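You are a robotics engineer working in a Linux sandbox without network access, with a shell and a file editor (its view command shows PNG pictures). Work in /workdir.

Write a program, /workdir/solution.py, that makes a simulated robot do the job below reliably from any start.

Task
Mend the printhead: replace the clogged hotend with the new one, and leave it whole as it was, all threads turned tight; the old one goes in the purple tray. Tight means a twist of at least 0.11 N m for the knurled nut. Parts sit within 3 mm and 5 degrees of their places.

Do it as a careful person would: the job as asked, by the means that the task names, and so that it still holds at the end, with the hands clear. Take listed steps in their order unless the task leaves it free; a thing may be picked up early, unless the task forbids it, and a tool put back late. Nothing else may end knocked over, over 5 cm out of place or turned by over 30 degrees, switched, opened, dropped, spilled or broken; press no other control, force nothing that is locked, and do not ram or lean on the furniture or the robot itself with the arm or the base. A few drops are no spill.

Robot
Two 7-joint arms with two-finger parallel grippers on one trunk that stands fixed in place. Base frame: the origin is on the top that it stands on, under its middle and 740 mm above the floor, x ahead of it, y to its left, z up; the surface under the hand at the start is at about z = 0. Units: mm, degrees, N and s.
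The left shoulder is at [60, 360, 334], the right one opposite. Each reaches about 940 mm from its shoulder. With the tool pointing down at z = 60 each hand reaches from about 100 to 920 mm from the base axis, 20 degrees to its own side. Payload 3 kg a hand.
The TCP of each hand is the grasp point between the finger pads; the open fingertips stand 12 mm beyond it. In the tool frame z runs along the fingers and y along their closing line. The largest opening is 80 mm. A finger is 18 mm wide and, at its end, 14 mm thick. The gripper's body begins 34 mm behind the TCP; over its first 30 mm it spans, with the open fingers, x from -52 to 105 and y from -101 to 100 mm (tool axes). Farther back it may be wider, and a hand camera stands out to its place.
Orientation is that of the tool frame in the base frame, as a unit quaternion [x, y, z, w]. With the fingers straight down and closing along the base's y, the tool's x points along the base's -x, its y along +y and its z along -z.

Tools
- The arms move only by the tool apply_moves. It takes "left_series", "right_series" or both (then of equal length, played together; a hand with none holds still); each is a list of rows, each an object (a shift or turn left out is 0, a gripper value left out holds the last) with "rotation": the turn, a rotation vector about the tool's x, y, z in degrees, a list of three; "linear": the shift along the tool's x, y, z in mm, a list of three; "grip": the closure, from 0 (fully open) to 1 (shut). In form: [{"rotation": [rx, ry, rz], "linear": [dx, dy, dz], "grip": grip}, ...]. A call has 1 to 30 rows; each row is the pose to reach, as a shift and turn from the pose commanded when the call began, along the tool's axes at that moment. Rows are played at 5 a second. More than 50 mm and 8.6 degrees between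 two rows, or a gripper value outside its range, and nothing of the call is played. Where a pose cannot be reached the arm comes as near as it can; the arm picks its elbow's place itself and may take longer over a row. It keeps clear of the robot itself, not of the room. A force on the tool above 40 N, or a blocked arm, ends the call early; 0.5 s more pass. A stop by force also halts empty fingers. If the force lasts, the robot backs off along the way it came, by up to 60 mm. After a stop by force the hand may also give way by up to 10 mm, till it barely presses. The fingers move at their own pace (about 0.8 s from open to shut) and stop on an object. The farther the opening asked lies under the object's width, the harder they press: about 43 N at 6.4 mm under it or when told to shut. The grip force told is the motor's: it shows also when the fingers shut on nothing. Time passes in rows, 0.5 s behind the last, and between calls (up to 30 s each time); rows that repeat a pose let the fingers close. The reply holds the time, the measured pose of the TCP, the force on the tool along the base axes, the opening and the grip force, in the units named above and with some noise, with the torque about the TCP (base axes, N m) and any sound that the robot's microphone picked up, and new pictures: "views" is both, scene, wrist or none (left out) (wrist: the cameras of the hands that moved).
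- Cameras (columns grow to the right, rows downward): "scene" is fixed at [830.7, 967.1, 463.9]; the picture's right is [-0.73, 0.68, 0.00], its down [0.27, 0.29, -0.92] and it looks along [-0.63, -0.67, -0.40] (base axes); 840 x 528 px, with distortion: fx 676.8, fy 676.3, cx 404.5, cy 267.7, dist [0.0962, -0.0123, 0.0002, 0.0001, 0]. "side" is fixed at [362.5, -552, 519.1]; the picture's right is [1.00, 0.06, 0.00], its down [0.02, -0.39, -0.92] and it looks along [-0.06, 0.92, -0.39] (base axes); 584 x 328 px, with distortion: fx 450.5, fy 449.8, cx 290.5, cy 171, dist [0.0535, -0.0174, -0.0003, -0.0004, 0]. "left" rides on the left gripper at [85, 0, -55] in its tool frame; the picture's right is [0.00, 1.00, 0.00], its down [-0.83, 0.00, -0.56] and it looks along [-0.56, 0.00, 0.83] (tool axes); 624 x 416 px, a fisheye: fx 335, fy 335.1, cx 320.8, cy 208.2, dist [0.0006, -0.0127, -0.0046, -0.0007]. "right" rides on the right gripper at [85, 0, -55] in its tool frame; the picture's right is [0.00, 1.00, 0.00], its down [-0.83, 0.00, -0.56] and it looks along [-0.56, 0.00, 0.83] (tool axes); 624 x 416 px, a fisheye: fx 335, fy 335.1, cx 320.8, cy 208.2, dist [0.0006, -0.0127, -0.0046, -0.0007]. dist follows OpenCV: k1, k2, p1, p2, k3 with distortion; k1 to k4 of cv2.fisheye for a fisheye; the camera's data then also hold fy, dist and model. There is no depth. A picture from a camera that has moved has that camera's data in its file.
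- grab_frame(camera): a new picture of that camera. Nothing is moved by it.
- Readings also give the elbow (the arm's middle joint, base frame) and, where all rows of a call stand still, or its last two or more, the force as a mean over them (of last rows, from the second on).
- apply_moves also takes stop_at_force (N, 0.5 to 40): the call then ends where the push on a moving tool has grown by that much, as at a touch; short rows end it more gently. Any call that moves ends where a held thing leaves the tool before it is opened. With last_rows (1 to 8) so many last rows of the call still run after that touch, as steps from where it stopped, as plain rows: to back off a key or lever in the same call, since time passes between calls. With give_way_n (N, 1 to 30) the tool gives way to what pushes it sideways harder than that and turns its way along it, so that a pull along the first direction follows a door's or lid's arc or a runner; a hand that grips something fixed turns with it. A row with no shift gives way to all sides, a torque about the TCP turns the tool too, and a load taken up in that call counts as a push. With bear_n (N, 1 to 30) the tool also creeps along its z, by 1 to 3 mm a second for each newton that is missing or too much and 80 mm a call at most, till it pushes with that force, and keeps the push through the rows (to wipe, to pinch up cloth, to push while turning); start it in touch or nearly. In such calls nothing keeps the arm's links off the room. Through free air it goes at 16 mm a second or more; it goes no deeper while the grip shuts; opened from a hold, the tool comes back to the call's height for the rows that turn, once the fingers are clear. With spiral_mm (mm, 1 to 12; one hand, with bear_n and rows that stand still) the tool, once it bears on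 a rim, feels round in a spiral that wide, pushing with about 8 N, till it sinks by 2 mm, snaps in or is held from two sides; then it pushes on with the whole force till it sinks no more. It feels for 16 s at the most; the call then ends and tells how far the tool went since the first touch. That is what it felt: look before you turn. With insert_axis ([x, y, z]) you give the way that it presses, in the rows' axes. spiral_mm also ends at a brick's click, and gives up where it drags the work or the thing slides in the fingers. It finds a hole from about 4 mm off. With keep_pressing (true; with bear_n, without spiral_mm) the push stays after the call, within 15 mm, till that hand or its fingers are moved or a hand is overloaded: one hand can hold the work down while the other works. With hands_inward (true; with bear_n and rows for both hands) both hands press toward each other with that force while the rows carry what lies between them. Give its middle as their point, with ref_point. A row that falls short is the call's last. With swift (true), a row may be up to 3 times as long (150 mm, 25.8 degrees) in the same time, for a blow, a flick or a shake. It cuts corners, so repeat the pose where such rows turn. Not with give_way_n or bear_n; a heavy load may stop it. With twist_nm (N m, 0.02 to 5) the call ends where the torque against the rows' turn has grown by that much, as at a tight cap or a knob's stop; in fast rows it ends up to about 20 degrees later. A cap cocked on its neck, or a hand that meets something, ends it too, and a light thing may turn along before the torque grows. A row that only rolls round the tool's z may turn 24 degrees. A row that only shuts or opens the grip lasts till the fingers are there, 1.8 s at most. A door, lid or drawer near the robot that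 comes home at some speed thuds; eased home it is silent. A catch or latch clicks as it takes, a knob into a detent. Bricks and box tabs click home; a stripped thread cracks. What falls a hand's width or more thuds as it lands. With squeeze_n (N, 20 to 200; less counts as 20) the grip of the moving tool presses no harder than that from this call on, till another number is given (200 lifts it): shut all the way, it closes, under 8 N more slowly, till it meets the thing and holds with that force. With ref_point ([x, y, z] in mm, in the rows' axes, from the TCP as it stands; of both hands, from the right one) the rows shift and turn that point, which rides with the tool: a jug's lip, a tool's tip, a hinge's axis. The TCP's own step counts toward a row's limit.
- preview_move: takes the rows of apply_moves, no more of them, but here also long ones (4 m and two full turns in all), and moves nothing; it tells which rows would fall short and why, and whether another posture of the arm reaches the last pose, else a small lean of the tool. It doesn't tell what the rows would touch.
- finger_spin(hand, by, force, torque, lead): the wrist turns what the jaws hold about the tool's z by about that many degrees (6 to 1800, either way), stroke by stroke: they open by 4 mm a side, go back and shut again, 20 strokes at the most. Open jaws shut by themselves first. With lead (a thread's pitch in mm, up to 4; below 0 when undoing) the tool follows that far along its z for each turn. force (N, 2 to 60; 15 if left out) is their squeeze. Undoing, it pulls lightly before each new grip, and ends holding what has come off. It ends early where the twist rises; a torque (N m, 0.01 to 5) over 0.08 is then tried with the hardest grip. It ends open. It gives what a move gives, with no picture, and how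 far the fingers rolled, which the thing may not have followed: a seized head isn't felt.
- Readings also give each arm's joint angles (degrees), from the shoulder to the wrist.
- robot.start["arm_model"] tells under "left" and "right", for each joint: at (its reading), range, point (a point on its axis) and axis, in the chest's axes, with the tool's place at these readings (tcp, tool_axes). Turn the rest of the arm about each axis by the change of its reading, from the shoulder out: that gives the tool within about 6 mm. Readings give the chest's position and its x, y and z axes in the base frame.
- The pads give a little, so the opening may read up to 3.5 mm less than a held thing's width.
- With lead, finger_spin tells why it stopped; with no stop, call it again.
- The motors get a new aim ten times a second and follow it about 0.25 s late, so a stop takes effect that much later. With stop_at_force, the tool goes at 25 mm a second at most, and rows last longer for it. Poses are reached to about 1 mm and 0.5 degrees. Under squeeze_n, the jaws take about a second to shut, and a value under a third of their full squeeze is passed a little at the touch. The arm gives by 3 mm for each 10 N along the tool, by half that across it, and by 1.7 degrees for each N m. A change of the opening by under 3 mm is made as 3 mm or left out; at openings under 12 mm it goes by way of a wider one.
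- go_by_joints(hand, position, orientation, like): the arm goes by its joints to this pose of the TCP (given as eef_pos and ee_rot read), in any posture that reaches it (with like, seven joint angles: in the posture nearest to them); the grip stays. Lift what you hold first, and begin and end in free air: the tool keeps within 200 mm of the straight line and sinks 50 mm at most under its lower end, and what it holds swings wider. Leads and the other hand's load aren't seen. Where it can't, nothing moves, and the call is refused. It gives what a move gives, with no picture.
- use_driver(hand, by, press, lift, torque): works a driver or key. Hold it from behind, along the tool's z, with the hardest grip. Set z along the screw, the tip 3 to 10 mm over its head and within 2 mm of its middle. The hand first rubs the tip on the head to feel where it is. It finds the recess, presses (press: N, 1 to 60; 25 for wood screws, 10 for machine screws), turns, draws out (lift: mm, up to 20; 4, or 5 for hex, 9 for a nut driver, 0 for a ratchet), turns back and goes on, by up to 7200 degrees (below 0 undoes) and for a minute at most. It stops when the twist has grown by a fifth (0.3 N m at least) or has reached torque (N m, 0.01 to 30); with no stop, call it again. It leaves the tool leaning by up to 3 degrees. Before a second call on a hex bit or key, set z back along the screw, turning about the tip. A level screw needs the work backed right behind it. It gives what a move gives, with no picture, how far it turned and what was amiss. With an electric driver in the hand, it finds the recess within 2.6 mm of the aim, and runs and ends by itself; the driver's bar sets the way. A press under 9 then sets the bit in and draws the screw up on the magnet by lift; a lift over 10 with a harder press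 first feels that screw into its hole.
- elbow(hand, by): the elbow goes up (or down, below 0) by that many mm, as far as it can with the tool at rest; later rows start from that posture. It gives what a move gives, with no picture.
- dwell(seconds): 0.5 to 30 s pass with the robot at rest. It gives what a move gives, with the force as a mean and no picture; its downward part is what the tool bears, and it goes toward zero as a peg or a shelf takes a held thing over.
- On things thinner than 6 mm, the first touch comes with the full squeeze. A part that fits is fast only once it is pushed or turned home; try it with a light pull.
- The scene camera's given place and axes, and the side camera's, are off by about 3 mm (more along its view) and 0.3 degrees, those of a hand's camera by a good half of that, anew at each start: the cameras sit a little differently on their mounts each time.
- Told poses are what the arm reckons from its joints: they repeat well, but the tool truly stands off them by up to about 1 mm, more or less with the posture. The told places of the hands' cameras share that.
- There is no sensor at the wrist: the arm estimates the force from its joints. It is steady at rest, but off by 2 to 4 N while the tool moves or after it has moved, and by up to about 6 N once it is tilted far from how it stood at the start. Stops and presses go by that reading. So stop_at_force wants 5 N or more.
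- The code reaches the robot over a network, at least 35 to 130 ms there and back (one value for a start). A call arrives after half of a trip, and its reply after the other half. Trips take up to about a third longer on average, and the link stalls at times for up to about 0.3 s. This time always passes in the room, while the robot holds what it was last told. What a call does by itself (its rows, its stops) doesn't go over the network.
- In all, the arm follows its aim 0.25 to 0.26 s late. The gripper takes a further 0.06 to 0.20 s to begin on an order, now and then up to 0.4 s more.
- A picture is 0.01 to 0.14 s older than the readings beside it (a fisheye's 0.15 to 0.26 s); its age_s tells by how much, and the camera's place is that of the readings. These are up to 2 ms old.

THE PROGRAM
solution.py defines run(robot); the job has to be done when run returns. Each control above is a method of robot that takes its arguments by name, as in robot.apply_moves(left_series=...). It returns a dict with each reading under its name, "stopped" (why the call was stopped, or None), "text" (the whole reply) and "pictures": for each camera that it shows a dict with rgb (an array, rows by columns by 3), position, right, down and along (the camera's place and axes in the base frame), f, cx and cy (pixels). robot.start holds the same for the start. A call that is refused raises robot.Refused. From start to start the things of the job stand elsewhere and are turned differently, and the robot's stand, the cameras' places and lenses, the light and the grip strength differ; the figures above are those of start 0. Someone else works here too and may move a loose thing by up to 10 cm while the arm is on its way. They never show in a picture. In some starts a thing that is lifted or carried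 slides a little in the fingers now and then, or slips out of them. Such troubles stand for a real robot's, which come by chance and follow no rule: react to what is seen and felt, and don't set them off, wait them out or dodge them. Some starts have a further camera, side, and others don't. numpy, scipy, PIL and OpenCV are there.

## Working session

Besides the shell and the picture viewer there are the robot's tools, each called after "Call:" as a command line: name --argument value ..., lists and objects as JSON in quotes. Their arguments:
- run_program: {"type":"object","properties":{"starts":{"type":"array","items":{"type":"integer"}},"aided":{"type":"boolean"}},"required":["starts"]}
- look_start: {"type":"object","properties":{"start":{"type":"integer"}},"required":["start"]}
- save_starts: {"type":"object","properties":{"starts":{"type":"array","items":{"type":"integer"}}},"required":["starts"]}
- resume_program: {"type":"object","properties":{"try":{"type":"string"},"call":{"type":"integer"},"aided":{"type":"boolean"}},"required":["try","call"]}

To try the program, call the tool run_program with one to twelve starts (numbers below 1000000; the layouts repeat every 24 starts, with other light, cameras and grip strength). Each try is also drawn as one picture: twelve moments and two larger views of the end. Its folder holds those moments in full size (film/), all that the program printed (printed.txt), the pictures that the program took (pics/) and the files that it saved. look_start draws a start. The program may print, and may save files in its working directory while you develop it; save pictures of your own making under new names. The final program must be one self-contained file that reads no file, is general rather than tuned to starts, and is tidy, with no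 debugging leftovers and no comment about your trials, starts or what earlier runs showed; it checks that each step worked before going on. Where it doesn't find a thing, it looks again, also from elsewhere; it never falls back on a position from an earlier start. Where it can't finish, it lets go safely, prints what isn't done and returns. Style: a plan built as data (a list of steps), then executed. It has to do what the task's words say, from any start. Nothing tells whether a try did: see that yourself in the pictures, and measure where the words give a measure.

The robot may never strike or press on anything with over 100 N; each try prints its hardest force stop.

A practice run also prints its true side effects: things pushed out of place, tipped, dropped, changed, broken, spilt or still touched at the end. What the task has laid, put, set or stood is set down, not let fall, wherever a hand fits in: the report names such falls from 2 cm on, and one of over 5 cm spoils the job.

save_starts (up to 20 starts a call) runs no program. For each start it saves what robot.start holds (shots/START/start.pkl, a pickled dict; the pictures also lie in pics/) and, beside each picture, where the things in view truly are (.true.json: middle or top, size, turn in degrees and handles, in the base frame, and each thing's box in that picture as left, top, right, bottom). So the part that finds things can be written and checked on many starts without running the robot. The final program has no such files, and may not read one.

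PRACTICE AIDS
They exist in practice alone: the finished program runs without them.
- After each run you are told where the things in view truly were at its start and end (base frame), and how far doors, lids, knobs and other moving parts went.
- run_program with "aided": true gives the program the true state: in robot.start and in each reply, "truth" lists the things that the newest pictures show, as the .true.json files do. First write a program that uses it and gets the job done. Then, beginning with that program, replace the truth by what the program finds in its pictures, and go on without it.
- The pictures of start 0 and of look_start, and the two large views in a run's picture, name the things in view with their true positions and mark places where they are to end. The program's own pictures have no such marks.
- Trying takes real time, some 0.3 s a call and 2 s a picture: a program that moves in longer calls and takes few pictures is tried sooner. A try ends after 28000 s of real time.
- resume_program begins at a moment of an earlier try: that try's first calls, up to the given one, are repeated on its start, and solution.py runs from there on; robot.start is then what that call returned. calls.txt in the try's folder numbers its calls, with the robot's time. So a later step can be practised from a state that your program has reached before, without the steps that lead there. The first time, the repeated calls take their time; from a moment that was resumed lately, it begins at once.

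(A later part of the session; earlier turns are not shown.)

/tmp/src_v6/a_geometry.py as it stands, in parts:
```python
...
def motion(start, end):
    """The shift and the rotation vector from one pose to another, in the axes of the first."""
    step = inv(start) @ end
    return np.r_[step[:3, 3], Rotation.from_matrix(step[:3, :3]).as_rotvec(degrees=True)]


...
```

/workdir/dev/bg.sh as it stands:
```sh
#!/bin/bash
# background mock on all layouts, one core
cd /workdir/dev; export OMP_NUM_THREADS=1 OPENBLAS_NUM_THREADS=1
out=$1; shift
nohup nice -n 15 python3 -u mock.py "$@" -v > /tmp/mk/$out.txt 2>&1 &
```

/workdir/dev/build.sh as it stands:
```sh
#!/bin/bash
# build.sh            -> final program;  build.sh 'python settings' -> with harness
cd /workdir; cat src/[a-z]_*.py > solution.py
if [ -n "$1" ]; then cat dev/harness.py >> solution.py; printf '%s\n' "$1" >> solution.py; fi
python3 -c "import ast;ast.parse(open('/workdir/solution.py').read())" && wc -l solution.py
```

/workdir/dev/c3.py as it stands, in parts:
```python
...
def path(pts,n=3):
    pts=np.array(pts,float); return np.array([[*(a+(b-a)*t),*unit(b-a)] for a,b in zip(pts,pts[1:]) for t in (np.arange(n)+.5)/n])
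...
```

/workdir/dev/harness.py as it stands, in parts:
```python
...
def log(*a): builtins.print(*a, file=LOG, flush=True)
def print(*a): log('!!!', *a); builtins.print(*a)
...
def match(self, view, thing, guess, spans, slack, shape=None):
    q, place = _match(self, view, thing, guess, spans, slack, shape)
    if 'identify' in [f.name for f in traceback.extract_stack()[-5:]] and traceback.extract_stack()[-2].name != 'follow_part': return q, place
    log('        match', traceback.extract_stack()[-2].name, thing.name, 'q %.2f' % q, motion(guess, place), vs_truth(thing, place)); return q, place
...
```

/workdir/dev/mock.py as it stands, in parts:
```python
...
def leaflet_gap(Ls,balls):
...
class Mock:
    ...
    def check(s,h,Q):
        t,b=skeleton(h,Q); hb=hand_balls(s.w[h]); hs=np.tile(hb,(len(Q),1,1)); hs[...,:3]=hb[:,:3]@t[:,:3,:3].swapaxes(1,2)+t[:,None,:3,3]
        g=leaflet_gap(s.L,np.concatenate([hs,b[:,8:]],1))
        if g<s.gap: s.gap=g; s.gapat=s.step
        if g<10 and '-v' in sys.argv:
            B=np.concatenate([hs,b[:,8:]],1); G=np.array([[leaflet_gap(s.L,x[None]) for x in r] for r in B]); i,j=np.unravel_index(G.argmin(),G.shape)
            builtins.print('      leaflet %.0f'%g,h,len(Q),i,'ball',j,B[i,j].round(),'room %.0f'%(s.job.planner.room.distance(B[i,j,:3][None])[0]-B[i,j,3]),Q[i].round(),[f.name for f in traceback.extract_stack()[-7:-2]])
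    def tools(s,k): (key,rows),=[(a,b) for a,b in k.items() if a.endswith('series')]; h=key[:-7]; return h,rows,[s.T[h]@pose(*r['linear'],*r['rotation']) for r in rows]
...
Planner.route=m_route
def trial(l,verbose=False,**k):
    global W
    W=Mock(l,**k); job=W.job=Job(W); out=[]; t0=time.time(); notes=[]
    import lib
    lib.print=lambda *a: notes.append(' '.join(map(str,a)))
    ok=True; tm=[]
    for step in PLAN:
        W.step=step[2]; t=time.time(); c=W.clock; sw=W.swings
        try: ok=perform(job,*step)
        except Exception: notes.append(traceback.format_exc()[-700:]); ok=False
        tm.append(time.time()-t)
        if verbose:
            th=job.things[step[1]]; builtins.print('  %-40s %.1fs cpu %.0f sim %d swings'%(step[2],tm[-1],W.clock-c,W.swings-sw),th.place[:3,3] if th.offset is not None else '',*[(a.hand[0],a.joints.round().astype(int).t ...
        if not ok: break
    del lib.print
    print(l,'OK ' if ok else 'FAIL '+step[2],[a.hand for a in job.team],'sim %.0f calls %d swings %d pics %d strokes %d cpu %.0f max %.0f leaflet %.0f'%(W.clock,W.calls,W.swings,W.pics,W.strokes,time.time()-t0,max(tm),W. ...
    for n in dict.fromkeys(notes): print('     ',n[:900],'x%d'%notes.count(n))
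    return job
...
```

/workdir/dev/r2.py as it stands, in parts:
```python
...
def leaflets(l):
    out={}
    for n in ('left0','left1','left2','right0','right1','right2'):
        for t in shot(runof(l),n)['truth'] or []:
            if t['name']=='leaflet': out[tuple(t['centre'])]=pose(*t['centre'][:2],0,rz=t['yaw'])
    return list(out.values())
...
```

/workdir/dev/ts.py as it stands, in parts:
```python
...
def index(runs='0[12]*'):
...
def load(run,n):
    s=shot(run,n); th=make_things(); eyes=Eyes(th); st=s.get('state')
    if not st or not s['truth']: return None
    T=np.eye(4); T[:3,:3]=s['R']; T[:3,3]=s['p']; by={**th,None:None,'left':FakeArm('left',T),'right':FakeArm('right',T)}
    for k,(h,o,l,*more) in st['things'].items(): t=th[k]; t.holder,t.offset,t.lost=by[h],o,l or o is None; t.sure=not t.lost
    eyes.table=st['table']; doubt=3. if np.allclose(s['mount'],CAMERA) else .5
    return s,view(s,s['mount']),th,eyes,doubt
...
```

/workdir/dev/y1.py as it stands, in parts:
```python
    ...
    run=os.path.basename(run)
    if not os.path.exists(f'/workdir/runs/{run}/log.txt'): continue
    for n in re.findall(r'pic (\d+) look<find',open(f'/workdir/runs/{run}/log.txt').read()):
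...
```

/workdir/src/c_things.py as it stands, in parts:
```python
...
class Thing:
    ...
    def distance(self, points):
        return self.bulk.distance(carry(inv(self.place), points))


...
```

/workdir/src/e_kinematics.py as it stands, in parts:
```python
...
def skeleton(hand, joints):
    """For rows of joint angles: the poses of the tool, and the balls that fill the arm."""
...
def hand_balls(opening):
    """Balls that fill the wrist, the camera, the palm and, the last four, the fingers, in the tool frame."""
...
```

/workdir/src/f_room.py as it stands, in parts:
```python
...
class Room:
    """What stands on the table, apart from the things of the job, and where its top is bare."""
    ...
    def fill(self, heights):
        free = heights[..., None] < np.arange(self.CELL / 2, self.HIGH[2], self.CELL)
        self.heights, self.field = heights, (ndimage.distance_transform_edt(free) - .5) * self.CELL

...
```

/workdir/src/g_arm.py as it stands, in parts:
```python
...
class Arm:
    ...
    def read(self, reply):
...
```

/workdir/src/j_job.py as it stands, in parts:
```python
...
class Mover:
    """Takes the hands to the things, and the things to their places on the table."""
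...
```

```bash
cd /workdir/dev; python3 - <<'EOF'
s=open('mock.py').read()
s=s.replace("""def trial(l,verbose""","""_close=Mover.close_on
def m_close(self,arm,thing,place,width):
    try: _close(self,arm,thing,place,width)
    except Trouble: builtins.print('      close_on failed',thing.name,thing.sides.index(thing.side),width,arm.opening,motion(place,arm.aim),motion(place,W.P[thing.name])); raise
Mover.close_on=m_close
def trial(l,verbose""")
open('mock.py','w').write(s)
EOF
cp -r ../src /tmp/src_v7; ./build.sh 'STOP = 99'; ./bg.sh slip7 3 7 18 20 0 1 2 4 5 6 8 9 10 11 12 13 14 15 16 17 19 21 22 23 slip=0.2 tip=1 move=2; sleep 5
```

```text
2156 solution.py
```

Call:
run_program --starts '[270,271,278,281]' --aided true

```text
start 270: the program ran to its end; ended at 652 s after 325 calls; force stops 8, the hardest at 55 N; side effects: print head leaflet is still touched; picture: runs/025_start270/film.png
truly, at the start (base frame, mm): head carriage middle [290.0, 275.0, 51.0], turned -139.0 degrees; new hotend middle [225.0, 431.0, 11.0], turned -44.0 degrees; neck clamp middle [287.0, 278.0, 52.0], turned -139.0 degrees; cooling duct middle [255.0, 315.0, 52.0], turned -139.0 degrees; fan shroud middle [274.0, 293.0, 64.0], turned -139.0 degrees; head fan middle [274.0, 293.0, 76.0], turned -139.0 degrees; fan grille middle [274.0, 293.0, 88.0], turned -139.0 degrees; knurled nut middle [302.0, 291.0, 98.0], turned -139.0 degrees; knurled nut middle [246.0, 295.0, 98.0], turned -139.0 degrees; clogged hotend middle [272.0, 296.0, 45.0], turned -139.0 degrees; purple tray top [81.0, 166.0, 4.0], turned -138.0 degrees; leaflet middle [533.0, 142.0, 133.0], turned -143.0 degrees; leaflet middle [793.0, -121.0, 133.0], turned 45.0 degrees; sun gear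 middle [293.0, -18.0, 19.0], turned -140.0 degrees
truly, at the end (base frame, mm): head carriage middle [290.0, 275.0, 51.0], turned -139.0 degrees; new hotend middle [470.0, -133.0, 12.0], turned 136.0 degrees; neck clamp middle [179.0, 78.0, 7.0], turned 175.0 degrees; cooling duct middle [259.0, 54.0, 7.0], turned 86.0 degrees; fan shroud middle [227.0, -66.0, 5.0], turned 176.0 degrees; head fan middle [419.0, 342.0, 8.0], turned 176.0 degrees; fan grille middle [348.0, -162.0, 4.0], turned -139.0 degrees; knurled nut middle [228.0, 126.0, 6.0], turned -88.0 degrees; knurled nut middle [179.0, 6.0, 6.0], turned -1.0 degrees; clogged hotend middle [78.0, 170.0, 15.0], turned -141.0 degrees; purple tray top [81.0, 166.0, 4.0], turned -138.0 degrees; leaflet middle [553.0, 100.0, 133.0], turned -132.0 degrees; sun gear middle [293.0, -18.0, 19.0], turned -140.0 degrees; leaflet middle [793.0, -121.0, 133.0], turned 45.0 degrees
Trying to put in the new hotend: stopped (right hand): the force on the tool passed its limit at 40 N (the readings are from after the stop); the commanded pose is now the measured one
Trying to put in the new hotend: stopped (right hand): the force on the tool passed its limit at 40 N (the readings are from after the stop); the commanded pose is now the measured one
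Trying to put in the new hotend: stopped (right hand): the force on the tool passed its limit at 40 N (the readings are from after the stop); the commanded pose is now the measured one
Trying to put in the new hotend: stopped (right hand): the force on the tool passed its limit at 55 N (the readings are from after the stop); the commanded pose is now the measured one
Trying to put in the new hotend: stopped (right hand): the force on the tool passed its limit at 42 N (the readings are from after the stop); the commanded pose is now the measured one
Trying to put in the new hotend: stopped (right hand): the force on the tool passed its limit at 44 N (the readings are from after the stop); the commanded pose is now the measured one
Trying to put in the new hotend: stopped (right hand): the force on the tool passed its limit at 44 N (the readings are from after the stop); the commanded pose is now the measured one
Trying to put in the new hotend: stopped (right hand): the force on the tool passed its limit at 44 N (the readings are from after the stop); the commanded pose is now the measured one
FAILED at 11 put in the new hotend

start 271: the program ran to its end; ended at 1231 s after 649 calls; force stops 0; side effects: none; picture: runs/025_start271/film.png
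truly, at the start (base frame, mm): head carriage middle [377.0, 428.0, 51.0], turned -149.0 degrees; new hotend middle [181.0, 377.0, 11.0], turned 46.0 degrees; neck clamp middle [375.0, 431.0, 52.0], turned -149.0 degrees; cooling duct middle [350.0, 474.0, 52.0], turned -149.0 degrees; fan shroud middle [365.0, 449.0, 64.0], turned -149.0 degrees; head fan middle [365.0, 449.0, 76.0], turned -149.0 degrees; fan grille middle [365.0, 449.0, 88.0], turned -149.0 degrees; knurled nut middle [392.0, 442.0, 98.0], turned -149.0 degrees; knurled nut middle [337.0, 456.0, 98.0], turned -149.0 degrees; clogged hotend middle [363.0, 452.0, 45.0], turned -149.0 degrees; purple tray top [81.0, 166.0, 4.0], turned -138.0 degrees; leaflet middle [528.0, 164.0, 133.0], turned -142.0 degrees; leaflet middle [793.0, -121.0, 133.0], turned 45.0 degrees; sun gear middle [293.0, -18.0, 19.0], turned -140.0 degrees
truly, at the end (base frame, mm): head carriage middle [376.0, 433.0, 51.0], turned -150.0 degrees; new hotend middle [362.0, 457.0, 45.0], turned -149.0 degrees; neck clamp middle [375.0, 437.0, 52.0], turned -150.0 degrees; cooling duct middle [349.0, 478.0, 52.0], turned -150.0 degrees; fan shroud middle [364.0, 454.0, 64.0], turned -150.0 degrees; head fan middle [364.0, 454.0, 76.0], turned -150.0 degrees; fan grille middle [365.0, 454.0, 88.0], turned -150.0 degrees; knurled nut middle [391.0, 447.0, 98.0], turned -137.0 degrees; knurled nut middle [337.0, 461.0, 98.0], turned -55.0 degrees; clogged hotend middle [80.0, 170.0, 15.0], turned -140.0 degrees; purple tray top [81.0, 166.0, 4.0], turned -138.0 degrees
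Trying to put in the new hotend: something is under the new hotend
Trying to put in the new hotend: something is under the new hotend
Trying to put in the new hotend: something is under the new hotend
Trying to put in the new hotend: something is under the new hotend
Trying to put in the new hotend: something is under the new hotend
finished, real 8214 s, clock 1231

start 278: the program ran to its end; ended at 975 s after 530 calls; force stops 0; side effects: none; picture: runs/025_start278/film.png
truly, at the start (base frame, mm): head carriage middle [469.0, -296.0, 51.0], turned 143.0 degrees; new hotend middle [325.0, 60.0, 11.0], turned -21.0 degrees; neck clamp middle [471.0, -293.0, 52.0], turned 143.0 degrees; cooling duct middle [501.0, -254.0, 52.0], turned 143.0 degrees; fan shroud middle [483.0, -277.0, 64.0], turned 143.0 degrees; head fan middle [483.0, -277.0, 76.0], turned 143.0 degrees; fan grille middle [483.0, -277.0, 88.0], turned 143.0 degrees; knurled nut middle [487.0, -305.0, 98.0], turned 143.0 degrees; knurled nut middle [479.0, -249.0, 98.0], turned 143.0 degrees; clogged hotend middle [485.0, -274.0, 45.0], turned 143.0 degrees; purple tray top [237.0, -11.0, 4.0], turned 132.0 degrees; leaflet middle [343.0, -509.0, 133.0], turned 143.0 degrees; purple tray middle [237.0, -11.0, 14.0], turned 132.0 degrees
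truly, at the end (base frame, mm): head carriage middle [469.0, -295.0, 51.0], turned 143.0 degrees; new hotend middle [486.0, -274.0, 45.0], turned 142.0 degrees; neck clamp middle [472.0, -293.0, 52.0], turned 143.0 degrees; cooling duct middle [502.0, -253.0, 52.0], turned 143.0 degrees; fan shroud middle [484.0, -277.0, 64.0], turned 143.0 degrees; head fan middle [484.0, -277.0, 76.0], turned 143.0 degrees; fan grille middle [484.0, -277.0, 88.0], turned 143.0 degrees; knurled nut middle [488.0, -304.0, 98.0], turned -164.0 degrees; knurled nut middle [480.0, -248.0, 98.0], turned -126.0 degrees; clogged hotend middle [240.0, -10.0, 15.0], turned 99.0 degrees; purple tray top [237.0, -11.0, 4.0], turned 132.0 degrees
finished, real 6724 s, clock 975

start 281: the program ran to its end; ended at 1200 s after 643 calls; force stops 0; side effects: none; picture: runs/025_start281/film.png
truly, at the start (base frame, mm): head carriage middle [262.0, 189.0, 51.0], turned -64.0 degrees; new hotend middle [86.0, 205.0, 11.0], turned 101.0 degrees; neck clamp middle [259.0, 187.0, 52.0], turned -64.0 degrees; cooling duct middle [215.0, 166.0, 52.0], turned -64.0 degrees; fan shroud middle [241.0, 178.0, 64.0], turned -64.0 degrees; head fan middle [241.0, 178.0, 76.0], turned -64.0 degrees; fan grille middle [241.0, 178.0, 88.0], turned -64.0 degrees; knurled nut middle [250.0, 205.0, 98.0], turned -64.0 degrees; knurled nut middle [231.0, 152.0, 98.0], turned -64.0 degrees; clogged hotend middle [238.0, 177.0, 45.0], turned -64.0 degrees; purple tray top [190.0, -75.0, 4.0], turned -93.0 degrees; leaflet middle [514.0, 303.0, 133.0], turned -83.0 degrees; sun gear middle [470.0, -55.0, 19.0], turned -95.0 degrees
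truly, at the end (base frame, mm): head carriage middle [262.0, 188.0, 51.0], turned -63.0 degrees; new hotend middle [237.0, 176.0, 45.0], turned -64.0 degrees; neck clamp middle [259.0, 186.0, 52.0], turned -63.0 degrees; cooling duct middle [214.0, 165.0, 52.0], turned -63.0 degrees; fan shroud middle [241.0, 177.0, 64.0], turned -63.0 degrees; head fan middle [241.0, 177.0, 76.0], turned -63.0 degrees; fan grille middle [240.0, 178.0, 88.0], turned -63.0 degrees; knurled nut middle [249.0, 204.0, 98.0], turned 37.0 degrees; knurled nut middle [231.0, 150.0, 98.0], turned 173.0 degrees; clogged hotend middle [184.0, -74.0, 15.0], turned -60.0 degrees; purple tray top [190.0, -75.0, 4.0], turned -93.0 degrees
Trying to put on the grille: the grille slipped out of the fingers
Trying to put on the grille: the grille sat askew in the fingers
finished, real 6738 s, clock 1200
```

```bash
cd /workdir/runs; grep -A200 "step 11" 025_start270/log.txt | grep -v "match best" | cut -c1-200 | head -48; grep -E "OK|FAIL|close_on|x[0-9]+$" /tmp/mk/slip7.txt | cut -c1-170 | grep -v "slipped out" | head -60
```

```text
==== step 11 put in the new hotend after call 265 clock 509.6 real 3165
267 523.7  0+ 3s r rise<travel<travel [ 80.3 167.2 154.5] n4 e[-0.1  0.   0.5] F [ 0  2 -1] w 30.8 0.0 [ 26  27  62 130 -36  43 -17]
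268 526.3  1+ 5s r go<swing<travel [271.7 246.9 424.7] e[0.7 0.5 0.4] F [2 2 0] w 30.8 0.1 [  1   6  75 110 -32  47  -4]
269 529.0  0+ 6s r go<swing<travel [ 704.3 -441.2  426.5] e[ 0.9  2.1 -0.2] dq[ 3. -0. -3. -0.  1.  0. -0.] F [ 1 -2 -1] w 30.8 0.0 [-34  10  32  97 -17  63  -5]
270 530.8  0+ 4s r go<swing<travel [ 215.3 -981.7  447.8] e[-2.5  1.5  0.1] F [ 2  0 -1] w 30.8 0.1 [-73  13  -2  85  -4  79  -5]
271 532.6  0+ 4s r go<swing<travel [-415.8 -755.2  520.5] e[-0.9  3.3  0.5] F [1 1 0] w 30.8 0.0 [-110   16  -38   74   10   94   -6]
272 535.3  0+ 6s l go<swing<travel [ -13.3 1021.   351.9] e[-0.3 -0.4 -0.4] F [ 0  1 -3] w 79.9 0.1 [-44  13 -50 116 -71  34  -5]
273 538.2  0+ 7s l go<swing<travel [328.8 640.2 121.1] e[0.  0.2 0.3] dq[ 2.  0. -2.  1.  3.  0. -3.] F [0 1 0] w 79.9 0.1 [   2   10  -58  148 -127   -9   -7]
274 539.6  0+ 3s l go<swing<travel [223.6 437.3 105.4] e[-0.8  0.5  0.4] F [3 0 0] w 79.9 0.0 [  18    8  -57  160 -156  -27   -2]
276 541.9  0+ 5s l move<hover<visit [225.  436.8  54.3] n2 e[ 0.3  0.5 -0.4] F [ 1 -1 -1] w 36.0 0.0 [  -3   18  -41  162 -133  -20  -31]
277 542.7  0+ 2s l grip<look<hover [225.  436.9  54.3] n1 e[ 0.3  0.4 -0.4] F [ 1 -1 -1] w 36.0 0.0 [  -3   18  -41  162 -133  -20  -31]
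      pic 28 look<hover<visit
        sightings new hotend [([230.0, 439.0, -0.0], -40)]
280 553.7  0+ 3s l rise<travel<approach [224.3 436.9 104.4] n3 e[ 0.2 -0.2  0.6] F [ 2  0 -1] w 36.0 0.1 [  19    9  -58  160 -154  -27   -4]
281 556.5  0+ 4s l go<swing<travel [231.2 437.5 105.1] e[0.7 0.1 0.1] dq[ 4.  0. -4. -0.  1. -0. -1.] F [ 1 -2  1] w 36.0 0.0 [ -50    7   -2  161 -150  -27  -35]
283 557.5  0+ 2s l move<hover<visit [230.9 437.7  58.6] n2 e[0.5 0.  0.2] F [2 0 2] w 36.0 0.1 [ -56   18    1  160 -141  -19  -48]
284 558.2  0+ 1s l grip<look<hover [230.9 437.6  59. ] n1 e[ 0.4  0.2 -0.2] F [2 0 2] w 36.0 0.1 [ -56   17    1  160 -141  -19  -48]
      pic 29 look<hover<visit
286 559.4  0+ 2s l move<straddle<pick [230.9 437.5  59. ] n1 e[ 0.5  0.3 -0.2] F [2 0 2] w 36.0 0.1 [ -56   17    1  160 -141  -19  -48]
287 563.0  0+ 8s l feel<straddle<pick [230.9 437.8  21. ] n15 e[ 0.7  0.1 -0.3] F [ 2 -2  2] w 36.1 0.0 [ -66   26    8  159 -137  -11  -57]
288 564.1  0+ 3s l grip<close_on<pick [230.8 437.7  21.1] n1 e[ 0.5  0.1 -0.4] F [ 2 -2  1] w 20.7 19.8 [ -68   26    9  159 -137  -11  -57]
290 575.4  0+ 5s l rise<approach<set_down [230.3 436.8 105.2] n4 e[-0.4  0.3 -0.1] F [ 0 -2  1] w 20.7 19.3 [ -47    7   -5  161 -149  -27  -36]
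   REFUSED go<swing<travel [-10. -15. -11. 143. -49.  41. -23.] it found no way there; nothing moved
   REFUSED go<swing<travel [-21.  -8.  -9. 148. -78.  22. -27.] it found no way there; nothing moved
   REFUSED go<swing<travel [-29.  -4.  -8. 152. -99.   7. -30.] it found no way there; nothing moved
291 584.8  0+10s l go<swing<travel [376.1 518.7 128.1] e[ 0.7 -0.1  0.4] dq[-6.  0.  6. -0. -1.  0.  1.] F [ 0 -1  0] w 20.7 19.4 [ -42    1    0  155 -122   -7  -31]
   REFUSED go<swing<travel [  5. -24. -13. 135.  -6.  70. -18.] it found no way there; nothing moved
   REFUSED go<swing<travel [ -9. -17.  -9. 141. -41.  47. -22.] it found no way there; nothing moved
   REFUSED go<swing<travel [-18. -12.  -7. 145. -64.  31. -24.] it found no way there; nothing moved
292 586.8  0+12s l go<swing<travel [492.6 596.7 243.5] e[ 0.9 -0.1  0.2] F [-1  1 -2] w 20.7 19.4 [-25  -8  -6 148 -82  20 -26]
293 589.4  0+17s l go<swing<travel [475.  428.6 384.2] e[ 0.2 -0.9  0.6] F [ 2  2 -2] w 20.7 19.3 [  4 -24 -12 135  -6  70 -18]
294 592.2  0+19s l go<swing<travel [ 262.2 -126.8  326.9] e[-0.  -0.  -0.2] dq[-10.   0.  10.   0.  -1.  -0.   1.] F [ 1  1 -2] w 20.7 19.2 [ 61   4   9 113  -6  76  73]
295 594.1  0+12s l go<swing<travel [ 466.7 -140.3  154.9] e[ 0.  -0.1 -0.1] F [-2 -1 -2] w 20.7 19.4 [ 76  41 -29  89  11  70  90]
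297 594.9  0+ 3s l move<lower<set_down [ 466.8 -140.1  154.8] n1 e[-0.1 -0.1  0.2] F [-2 -1 -2] w 20.7 19.3 [ 76  41 -29  89  11  70  90]
298 596.1  0+ 7s l move<lower<set_down [ 467.  -140.2   52.6] n3 e[-0.2 -0.3  0.5] F [0 0 0] w 20.7 19.1 [ 73  50 -25  88  13  61  90]
299 599.5  0+15s l feel<lower<set_down [ 466.8 -141.4   23.7] n14 e[ 0.2 -0.1 -3.3] F [0 1 5] w 20.7 19.4 [ 72  54 -24  87  14  59  91]
300 600.8  0+ 5s l grip<let_go<set_down [ 466.6 -141.4   23.5] n1 e[ 0.4 -0.  -3.1] F [ 0  1 -1] w 30.7 0.1 [ 72  54 -24  87  14  59  91]
301 601.6  0+ 4s l move<set_down<take [ 467.1 -139.7   58.2] n1 e[-0.6 -0.1  0.5] F [ 0  2 -2] w 30.7 0.1 [ 73  50 -25  89  13  61  91]
302 602.4  0+ 2s l grip<look<set_down [ 467.1 -140.1   58.2] n1 e[-0.3 -0.3  0.4] F [ 0  2 -2] w 30.7 0.1 [ 73  50 -25  89  13  62  91]
      pic 30 look<set_down<take
        sightings new hotend [([467.0, -134.0, -0.0], 130)]
305 605.2  0+ 6s l rise<travel<travel [ 466.9 -140.4  155.5] n4 e[-0.1 -0.2 -0.5] F [ 0  0 -1] w 30.7 0.1 [ 74  40 -27  89   9  70  91]
306 607.6  0+ 9s l go<swing<travel [ 473.3 -162.9  389.8] e[-0.1  0.1  0. ] F [ 0 -1  0] w 30.7 0.0 [ 74  18 -27  89   9  70  91]
307 610.4  0+11s l go<swing<travel [691.  535.1 434.5] e[-0.3 -0.5 -0.8] F [ 0 -2 -1] w 30.7 0.1 [ 11  18 -32  83  10  79  57]
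308 613.5  0+10s l go<swing<travel [196.6 985.7 477.6] e[ 1.4  0.2 -0.2] F [0 0 0] w 30.7 0.1 [-48  17 -36  78  10  86  26]
309 616.1  0+ 9s l go<swing<travel [-413.9  758.   519.7] e[ 1.  -0.5 -0.3] F [1 0 0] w 30.7 0.1 [-106   16  -42   74   11   94   -6]
310 619.8  0+13s r go<swing<travel [ 369.6 -860.   424.2] e[-0.6 -0.4  0.3] dq[-10.   0.  10.  -0.   0.   0.   0.] F [ 0  2 -1] w 30.8 0.1 [-49  -1 -10 109   5  63 -11]
311 623.6  0+10s r go<swing<travel [ 495.3 -117.7  342.2] e[-0.3 -0.9 -0.2] F [2 1 2] w 30.8 0.0 [ 30 -18  -1 144   1  32 -17]
3 FAIL put on the neck clamp ['left'] sim 1210 calls 734 swings 307 pics 109 strokes 18 cpu 530 max 283 leaflet 23 carried s [50.7  6.8  0. ] top 450 slid 
      Trying to put on the neck clamp: no hand gets at the clamp x4
      close_on failed grille 2 50.0 60.0 [   1.21    0.     23.06 -119.84 -119.84   14.71] [ -0.04   0.     8.   180.    -0.    -0.  ]
      close_on failed grille 2 50.0 60.0 [   1.19    0.87   24.4  -122.58 -125.24   26.05] [  0.02   0.09   8.   180.    -0.    -0.  ]
      close_on failed grille 2 50.0 60.0 [   1.19   -0.87   24.4  -116.52 -114.04    4.07] [ -0.01  -0.06   8.   180.    -0.    -0.  ]
7 FAIL put on the grille ['left'] sim 1240 calls 775 swings 225 pics 127 strokes 18 cpu 404 max 130 leaflet 29 carried s [74.6  0.   0. ] top 181 slid 
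      Trying to put on the grille: the fingers have not got the grille x3
      close_on failed grille 2 50.0 60.0 [ -1.21   0.    23.06 119.84 119.84  14.71] [  0.07   0.29   8.   180.    -0.    -0.  ]
      close_on failed grille 2 50.0 60.0 [ -1.19  -0.87  24.4  122.58 125.24  26.05] [  0.2   -0.16   8.   180.    -0.    -0.  ]
      close_on failed grille 2 50.0 60.0 [  -1.21    0.     23.06 -119.84  119.84  -14.71] [  0.01   0.04   8.   180.    -0.    -0.  ]
      close_on failed grille 2 50.0 60.0 [  -1.19   -0.87   24.4  -116.52  114.04   -4.07] [ -0.25   0.19   8.   180.    -0.    -0.  ]
      close_on failed grille 2 50.0 60.0 [  -1.14   -1.71   25.35 -118.93 -124.19  -36.36] [  0.09   0.07   8.   180.    -0.    -0.  ]
      close_on failed grille 2 50.0 60.0 [ -1.19   0.87  24.4  116.52 114.04   4.07] [ -0.09   0.1    8.   180.    -0.    -0.  ]
      close_on failed grille 2 50.0 60.0 [  -1.14   -1.71   25.35 -112.69  107.91    5.91] [  0.09   0.24   8.   180.    -0.    -0.  ]
      close_on failed grille 2 50.0 60.0 [  -1.19    0.87   24.4  -122.58  125.24  -26.05] [ -0.11  -0.12   8.   180.    -0.    -0.  ]
18 FAIL put on the grille ['left'] sim 675 calls 399 swings 92 pics 68 strokes 18 cpu 134 max 38 leaflet 39 carried s [27.2  0.   0. ] top 174 slid 
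      Trying to put on the grille: the fingers have not got the grille x8
20 OK  ['right'] sim 981 calls 531 swings 144 pics 73 strokes 42 cpu 169 max 57 leaflet inf carried s [35.3  0.   0.3] top 171 slid [40. 71.]
0 OK  ['left'] sim 1336 calls 750 swings 245 pics 113 strokes 42 cpu 383 max 144 leaflet 17 carried s [64.5 21.7  6.5] top 531 slid [79. -5.]
1 OK  ['right'] sim 956 calls 523 swings 135 pics 85 strokes 42 cpu 205 max 109 leaflet 35 carried s [38.6  3.4  0.5] top 299 slid 
2 OK  ['right'] sim 1030 calls 599 swings 146 pics 87 strokes 57 cpu 206 max 87 leaflet 32 carried s [39.5  1.8  1.4] top 450 slid [ 35. -75.]
4 OK  ['right'] sim 678 calls 356 swings 52 pics 54 strokes 42 cpu 71 max 16 leaflet 44 carried s [15.8  0.   0.2] top 165 slid 
5 FAIL put on the cooling duct ['left'] sim 426 calls 243 swings 72 pics 39 strokes 18 cpu 140 max 56 leaflet 50 carried s [14.  0.  0.] top 172 slid 
      Trying to put on the cooling duct: no hand gets at the duct x8
6 OK  ['right'] sim 1144 calls 659 swings 195 pics 86 strokes 74 cpu 206 max 55 leaflet 14 carried s [51.6  3.5  1. ] top 335 slid 
8 OK  ['right'] sim 672 calls 356 swings 52 pics 54 strokes 42 cpu 48 max 10 leaflet 50 carried s [13.1  0.   0. ] top 158 slid 
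9 OK  ['right'] sim 761 calls 438 swings 62 pics 54 strokes 114 cpu 83 max 26 leaflet 35 carried s [20.1  0.   0. ] top 175 slid 
10 OK  ['right'] sim 677 calls 359 swings 55 pics 54 strokes 42 cpu 64 max 11 leaflet 81 carried s [15.2  0.   0. ] top 170 slid 
      close_on failed grille 2 50.0 60.0 [   1.21   -0.     23.06 -119.84 -119.84   14.71] [  0.15   0.     8.   180.    -0.    -0.  ]
      close_on failed grille 2 50.0 60.0 [   1.19    0.87   24.4  -122.58 -125.24   26.05] [ -0.01   0.11   8.   180.    -0.    -0.  ]
      close_on failed grille 2 50.0 60.0 [  1.14   1.71  25.35 118.93 124.19 -36.36] [  0.19  -0.21   8.   180.    -0.    -0.  ]
      close_on failed grille 2 50.0 60.0 [   1.19    0.87   24.4   116.52 -114.04   -4.07] [ -0.07   0.06   8.   180.    -0.    -0.  ]
      close_on failed grille 2 50.0 60.0 [   1.14    1.71   25.35  112.69 -107.91    5.91] [  0.03   0.08   8.   180.    -0.    -0.  ]
      close_on failed grille 2 50.0 60.0 [   1.19   -0.87   24.4  -116.52 -114.04    4.07] [  0.44  -0.02   8.   180.    -0.    -0.  ]
      close_on failed grille 2 50.0 60.0 [   1.21    0.     23.06  119.84 -119.84  -14.71] [  0.16   0.15   8.   180.    -0.    -0.  ]
      close_on failed grille 2 50.0 60.0 [   1.21    0.     23.06 -119.84 -119.84   14.71] [  0.1   -0.11   8.   180.    -0.    -0.  ]
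11 FAIL put on the grille ['left'] sim 951 calls 581 swings 156 pics 95 strokes 18 cpu 321 max 101 leaflet 34 carried s [43.   1.2  0. ] top 205 slid 
      Trying to put on the grille: the fingers have not got the grille x8
      close_on failed grille 2 50.0 60.0 [   1.21    0.     23.06  119.84 -119.84  -14.71] [  0.11   0.19   8.   180.    -0.    -0.  ]
      close_on failed grille 2 50.0 60.0 [   1.19   -0.87   24.4   122.58 -125.24  -26.05] [ -0.21  -0.07   8.   180.    -0.    -0.  ]
      close_on failed grille 2 50.0 60.0 [   1.19    0.87   24.4   116.52 -114.04   -4.07] [  0.06   0.03   8.   180.    -0.    -0.  ]
      close_on failed grille 2 50.0 60.0 [   1.14   -1.71   25.35 -118.93  124.19   36.36] [  0.08   0.44   8.   180.    -0.    -0.  ]
      close_on failed grille 2 50.0 60.0 [   1.19   -0.87   24.4  -116.52 -114.04    4.07] [ -0.02   0.16   8.   180.    -0.    -0.  ]
      close_on failed grille 2 50.0 60.0 [   1.14   -1.71   25.35 -112.69 -107.91   -5.91] [  0.15   0.1    8.   180.    -0.    -0.  ]
      close_on failed grille 2 50.0 60.0 [   1.21    0.     23.06 -119.84 -119.84   14.71] [ -0.11   0.18   8.   180.    -0.    -0.  ]
      close_on failed grille 2 50.0 60.0 [   1.21   -0.     23.06  119.84 -119.84  -14.71] [  0.22  -0.1    8.   180.    -0.    -0.  ]
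12 FAIL put on the grille ['left'] sim 948 calls 576 swings 165 pics 93 strokes 18 cpu 328 max 151 leaflet 33 carried s [41.4  3.9  0.8] top 450 slid 
      Trying to put on the grille: the fingers have not got the grille x8
13 OK  ['left'] sim 851 calls 471 swings 115 pics 64 strokes 42 cpu 175 max 58 leaflet 51 carried s [26.6  0.   0. ] top 175 slid 
14 OK  ['left'] sim 846 calls 479 swings 112 pics 66 strokes 64 cpu 194 max 65 leaflet 45 carried s [27.9  0.   0. ] top 174 slid 
      Trying to undo the rear nut: the hand has no room to turn x1
15 OK  ['right'] sim 685 calls 358 swings 54 pics 54 strokes 42 cpu 94 max 21 leaflet 71 carried s [16.4  0.   0.2] top 163 slid 
16 OK  ['right'] sim 746 calls 398 swings 68 pics 61 strokes 42 cpu 137 max 32 leaflet 29 carried s [21.  0.  0.] top 174 slid 
      Trying to put in the new hotend: the new hotend is not where it was x1
17 OK  ['right'] sim 748 calls 396 swings 67 pics 61 strokes 42 cpu 153 max 44 leaflet 46 carried s [20.5  0.   0. ] top 172 slid 
      close_on failed grille 2 50.0 60.0 [   1.21    0.     23.06  119.84 -119.84  -14.71] [  0.21   0.12   8.   180.    -0.    -0.  ]
      close_on failed grille 2 50.0 60.0 [   1.19   -0.87   24.4   122.58 -125.24  -26.05] [ -0.41  -0.16   8.   180.    -0.    -0.  ]
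      close_on failed grille 2 50.0 60.0 [   1.19   -0.87   24.4  -116.52 -114.04    4.07] [  0.12   0.2    8.   180.    -0.    -0.  ]
      close_on failed grille 2 50.0 60.0 [   1.14   -1.71   25.35 -112.69 -107.91   -5.91] [  0.15   0.     8.   180.    -0.    -0.  ]
      close_on failed grille 2 50.0 60.0 [   1.19    0.87   24.4   116.52 -114.04   -4.07] [ -0.01   0.11   8.   180.    -0.    -0.  ]
```

```bash
cd /workdir/runs; grep -A200 "step 11" 025_start270/log.txt | grep -v "match best" | cut -c1-220 | tail -n +49 | head -16; echo; grep -A400 "step 11" 025_start271/log.txt | grep -E "lower|!!!|REFUSED|step" | cut -c1-200 | head -24
```

```text
312 624.9  0+ 4s r go<swing<travel [ 487.  -122.8  232.2] e[19.7 11.3 77.2] dq[-2. -9.  2.  0.  2.  0. -2.] F [1 2 2] w 30.8 0.0 [ 30  -5  -1 144   2  32 -19] stopped (right hand): the force on the tool passed its limit 
!!! Trying to put in the new hotend: stopped (right hand): the force on the tool passed its limit at 40 N (the readings are from after the stop); the commanded pose is now the measured one
313 629.2  4+15s r go<swing<travel [ 486.5 -122.8  231.1] e[19.2 11.3 76.1] dq[-2. -9.  1. -1.  4.  1. -4.] F [0 0 3] w 30.8 0.0 [ 30  -5  -1 143   4  33 -21] stopped (right hand): the force on the tool passed its limit 
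!!! Trying to put in the new hotend: stopped (right hand): the force on the tool passed its limit at 40 N (the readings are from after the stop); the commanded pose is now the measured one
314 633.1  4+17s r go<swing<travel [ 485.8 -122.2  229.9] e[18.5 11.9 74.9] dq[-22.  -9.  21.  -1.   3.   2.  -4.] F [1 0 2] w 30.8 0.0 [ 30  -5  -1 143   6  34 -23] stopped (right hand): the force on the tool passed its
!!! Trying to put in the new hotend: stopped (right hand): the force on the tool passed its limit at 40 N (the readings are from after the stop); the commanded pose is now the measured one
315 636.8  3+15s r go<swing<travel [ 485.6 -121.4  231.1] e[18.3 12.7 76.1] dq[-22.  -9.  21.  -2.   6.   4.  -7.] F [0 1 3] w 30.8 0.0 [ 30  -4  -1 142   9  36 -26] stopped (right hand): the force on the tool passed its
!!! Trying to put in the new hotend: stopped (right hand): the force on the tool passed its limit at 55 N (the readings are from after the stop); the commanded pose is now the measured one
316 640.5  3+15s r go<swing<travel [ 484.8 -121.6  228.7] e[17.5 12.5 73.7] dq[-22.  -8.  21.  -2.   6.   4.  -7.] F [0 1 1] w 30.8 0.0 [ 30  -4  -1 142  10  36 -26] stopped (right hand): the force on the tool passed its
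!!! Trying to put in the new hotend: stopped (right hand): the force on the tool passed its limit at 42 N (the readings are from after the stop); the commanded pose is now the measured one
317 644.5  5+16s r go<swing<travel [ 485.4 -121.5  229.7] e[18.1 12.6 74.7] dq[-23.  -8.  21.  -2.   7.   5.  -8.] F [0 1 2] w 30.8 0.0 [ 29  -4  -1 142  10  37 -27] stopped (right hand): the force on the tool passed its
!!! Trying to put in the new hotend: stopped (right hand): the force on the tool passed its limit at 44 N (the readings are from after the stop); the commanded pose is now the measured one
318 648.1  3+10s r go<swing<travel [ 484.8 -121.9  227.2] e[17.5 12.2 72.2] dq[-23.  -8.  21.  -3.   8.   5.  -8.] F [1 0 1] w 30.8 0.0 [ 29  -4  -1 141  11  38 -27] stopped (right hand): the force on the tool passed its
!!! Trying to put in the new hotend: stopped (right hand): the force on the tool passed its limit at 44 N (the readings are from after the stop); the commanded pose is now the measured one
319 651.9  3+14s r go<swing<travel [ 484.7 -122.1  226.8] e[17.4 12.  71.8] dq[-23.  -8.  21.  -3.   8.   6.  -8.] F [0 0 5] w 30.8 0.1 [ 29  -3  -1 141  11  38 -27] stopped (right hand): the force on the tool passed its
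!!! Trying to put in the new hotend: stopped (right hand): the force on the tool passed its limit at 44 N (the readings are from after the stop); the commanded pose is now the measured one

==== step 11 put in the new hotend after call 300 clock 585.6 real 3319
327 662.4  0+ 3s r move<lower<set_down [272.1 238.8 155. ] n1 e[0.2 0.6 0. ] F [ 0  1 -1] w 18.2 21.9 [ 53  64  18  49  11 112  53]
328 663.6  0+ 6s r move<lower<set_down [272.3 238.6  55.3] n3 e[ 0.4  0.2 -0.3] F [ 0  2 -2] w 18.2 21.8 [ 55  74  17  44   9 107  50]
329 664.8  0+ 6s r feel<lower<set_down [272.3 238.4  49.7] n14 e[ 20.4  -6.3 -17. ] F [ 1  1 -3] w 17.8 21.7 [ 55  75  17  43   9 107  50] stopped in row 3 (right hand): the force on the tool changed 
!!! Trying to put in the new hotend: something is under the new hotend
333 676.3  0+ 2s r move<lower<set_down [273.  238.5 154.7] n1 e[-0.6  0.1 -0.2] F [ 0  1 -2] w 17.8 21.5 [ 53  64  18  49  11 112  53]
334 677.5  0+ 4s r move<lower<set_down [272.7 238.7  55.3] n3 e[ 0.1  0.2 -0.6] F [ 0  1 -1] w 17.8 21.3 [ 55  74  17  44  10 107  50]
335 678.9  0+ 5s r feel<lower<set_down [272.9 238.3  46.7] n14 e[ 17.8  -5.9 -15.4] F [ 1  2 -2] w 17.8 21.5 [ 55  76  17  42   9 108  50] stopped in row 4 (right hand): the force on the tool changed 
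!!! Trying to put in the new hotend: something is under the new hotend
339 690.1  0+ 4s r move<lower<set_down [272.7 238.2 155.2] n1 e[ 0.  -0.2 -0.2] F [ 2  1 -2] w 17.8 22.2 [ 53  64  18  49  11 112  53]
340 691.3  0+ 6s r move<lower<set_down [273.  238.6  56.3] n3 e[ 0.7 -0.2 -1.3] F [ 0  2 -1] w 17.8 21.5 [ 55  75  17  43  10 108  50]
341 692.7  0+ 7s r feel<lower<set_down [272.6 237.8  46. ] n14 e[ 17.5  -6.1 -14.6] F [ 0  1 -1] w 17.8 21.2 [ 55  76  17  42   9 107  50] stopped in row 4 (right hand): the force on the tool changed 
!!! Trying to put in the new hotend: something is under the new hotend
345 704.2  0+ 3s r move<lower<set_down [272.4 238.4 155.6] n1 e[ 0.5  0.  -0.4] F [ 2  1 -1] w 17.8 21.5 [ 53  64  18  49  11 112  53]
346 705.4  0+ 4s r move<lower<set_down [272.5 239.   55.6] n3 e[ 0.5  0.5 -0.8] F [ 0  1 -1] w 17.8 21.4 [ 55  75  17  43  10 108  50]
347 706.8  0+ 5s r feel<lower<set_down [272.3 238.4  45.2] n14 e[ 17.1  -5.2 -14.2] F [ 0  1 -2] w 18.2 22.2 [ 55  76  17  42   9 108  50] stopped in row 4 (right hand): the force on the tool changed 
!!! Trying to put in the new hotend: something is under the new hotend
351 718.1  0+ 3s r move<lower<set_down [272.4 238.4 155.3] n1 e[ 0.3  0.1 -0.2] F [ 0  1 -1] w 18.2 21.4 [ 53  64  18  49  11 112  53]
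352 719.2  0+ 5s r move<lower<set_down [271.9 238.4  55.2] n3 e[0.6 0.2 0.1] F [-1  0 -2] w 18.2 21.9 [ 55  75  17  44  10 107  50]
353 720.8  0+ 5s r feel<lower<set_down [272.2 238.3  43.8] n14 e[ 16.1  -5.  -13.2] F [-1  0 -2] w 18.2 21.6 [ 55  76  17  42   9 107  50] stopped in row 5 (right hand): the force on the tool changed 
!!! Trying to put in the new hotend: something is under the new hotend
357 732.0  0+ 6s r move<lower<set_down [272.6 238.8 154.9] n1 e[-0.2  0.4 -0.2] F [ 0  1 -1] w 18.2 21.9 [ 53  64  18  49  11 112  53]
358 733.2  0+ 8s r move<lower<set_down [272.8 238.5  55.2] n3 e[-0.   0.  -0.5] F [ 1  1 -1] w 18.2 22.0 [ 55  75  17  43  10 108  50]
359 736.6  0+22s r feel<lower<set_down [272.6 237.8  24.6] n14 e[ 1.6 -1.  -1.2] F [ 0 -1  5] w 18.5 23.0 [ 56  81  17  36   9 109  50]
```

View /workdir/runs/025_start270/film.png

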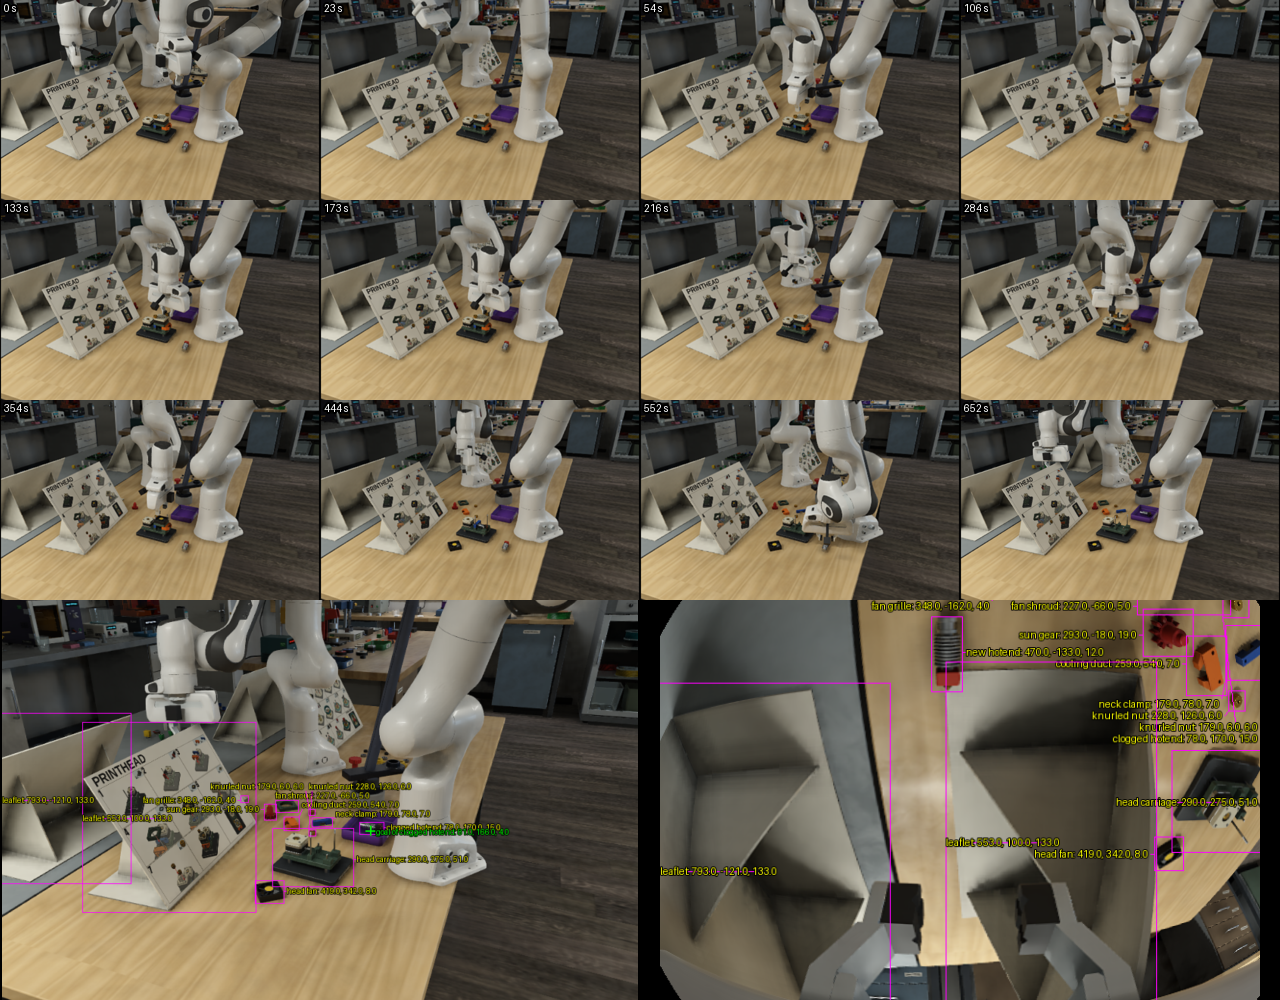

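```bash
cd /workdir/dev; cat > ad1.py <<'EOF'
"""true gap to the leaflets along a run, from the logged joints"""
from mock import *
import re
run=sys.argv[1]; lim=float(sys.argv[2]); l=int(run.split('start')[1])%24; L=leaflets(l); last={}
room=pickle.load(open(f'/workdir/runs/{run}/room.pkl','rb')) if os.path.exists(f'/workdir/runs/{run}/room.pkl') else None
R=Room(); 
if room is not None: R.fill(room['heights'] if isinstance(room,dict) else room[0])
for ln in open(f'/workdir/runs/{run}/log.txt'):
    m=re.match(r'(\d+) +\S+ +\d+\+ *\d+s ([lr]) (\S+) .* w +(\S+) +\S+ \[([-\d ]+)\]',ln)
    if not m: continue
    h={'l':'left','r':'right'}[m[2]]; q=np.array(m[5].split(),float); Q=np.linspace(last.get(h,q),q,30); last[h]=q
    t,b=skeleton(h,Q); hb=hand_balls(float(m[4])); hs=np.tile(hb,(len(Q),1,1)); hs[...,:3]=hb[:,:3]@t[:,:3,:3].swapaxes(1,2)+t[:,None,:3,3]
    B=np.concatenate([hs,b[:,8:]],1); g=leaflet_gap(L,B)
    if g<lim:
        G=np.array([[leaflet_gap(L,x[None]) for x in r] for r in B]); i,j=np.unravel_index(G.argmin(),G.shape)
        print(m[1],m[2],m[3],'gap %.0f'%g,'at',i,'ball',j,B[i,j].round(),'room %.0f'%(R.distance(B[i,j,:3][None])[0]-B[i,j,3]))
EOF
grep -n "room.pkl" harness.py; python3 ad1.py 025_start270 22; python3 - <<'EOF'
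import pickle,glob
for n in range(0,31):
    try: s=pickle.load(open(f'/workdir/runs/025_start270/shot_{n}.pkl','rb'))
    except Exception as e: continue
    print(n,[(t['centre'][:2],t['yaw']) for t in s['truth'] if t['name']=='leaflet' and t['centre'][0]<700],end='; ')
EOF
```

```text
79:        first = RESUME[1]; restore(job, pickle.load(open('../%s/state_%d.pkl' % RESUME[:2], 'rb')), pickle.load(open('../%s/room.pkl' % RESUME[0], 'rb')))
82:        pickle.dump(state(job), open('state_%d.pkl' % number, 'wb')); pickle.dump((job.planner.room.bare, job.planner.room.heights, job.planner.room.inland), open('room.pkl', 'wb'))
137 r go<swing<travel gap -26 at 18 ball 8 [382.  -8. 223.  28.] room 549
1 []; 2 [([533.0, 142.0], -143.0)]; 3 [([533.0, 142.0], -143.0)]; 4 []; 5 []; 6 [([533.0, 142.0], -143.0)]; 7 [([533.0, 142.0], -143.0)]; 8 [([533.0, 142.0], -143.0)]; 9 [([533.0, 142.0], -143.0)]; 10 [([533.0, 142.0], -143.0)]; 11 [([533.0, 142.0], -143.0)]; 12 [([533.0, 142.0], -143.0)]; 13 [([533.0, 142.0], -143.0)]; 14 [([533.0, 142.0], -143.0)]; 15 [([533.0, 142.0], -143.0)]; 16 [([552.0, 98.0], -132.0)]; 17 [([552.0, 98.0], -132.0)]; 18 [([552.0, 98.0], -132.0)]; 19 [([552.0, 98.0], -132.0)]; 20 [([552.0, 98.0], -132.0)]; 21 [([552.0, 98.0], -132.0)]; 22 [([552.0, 98.0], -132.0)]; 23 [([552.0, 98.0], -132.0)]; 24 [([552.0, 98.0], -132.0)]; 25 [([552.0, 98.0], -132.0)]; 26 []; 27 []; 28 []; 29 []; 30 [([552.0, 98.0], -132.0)]; 
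```

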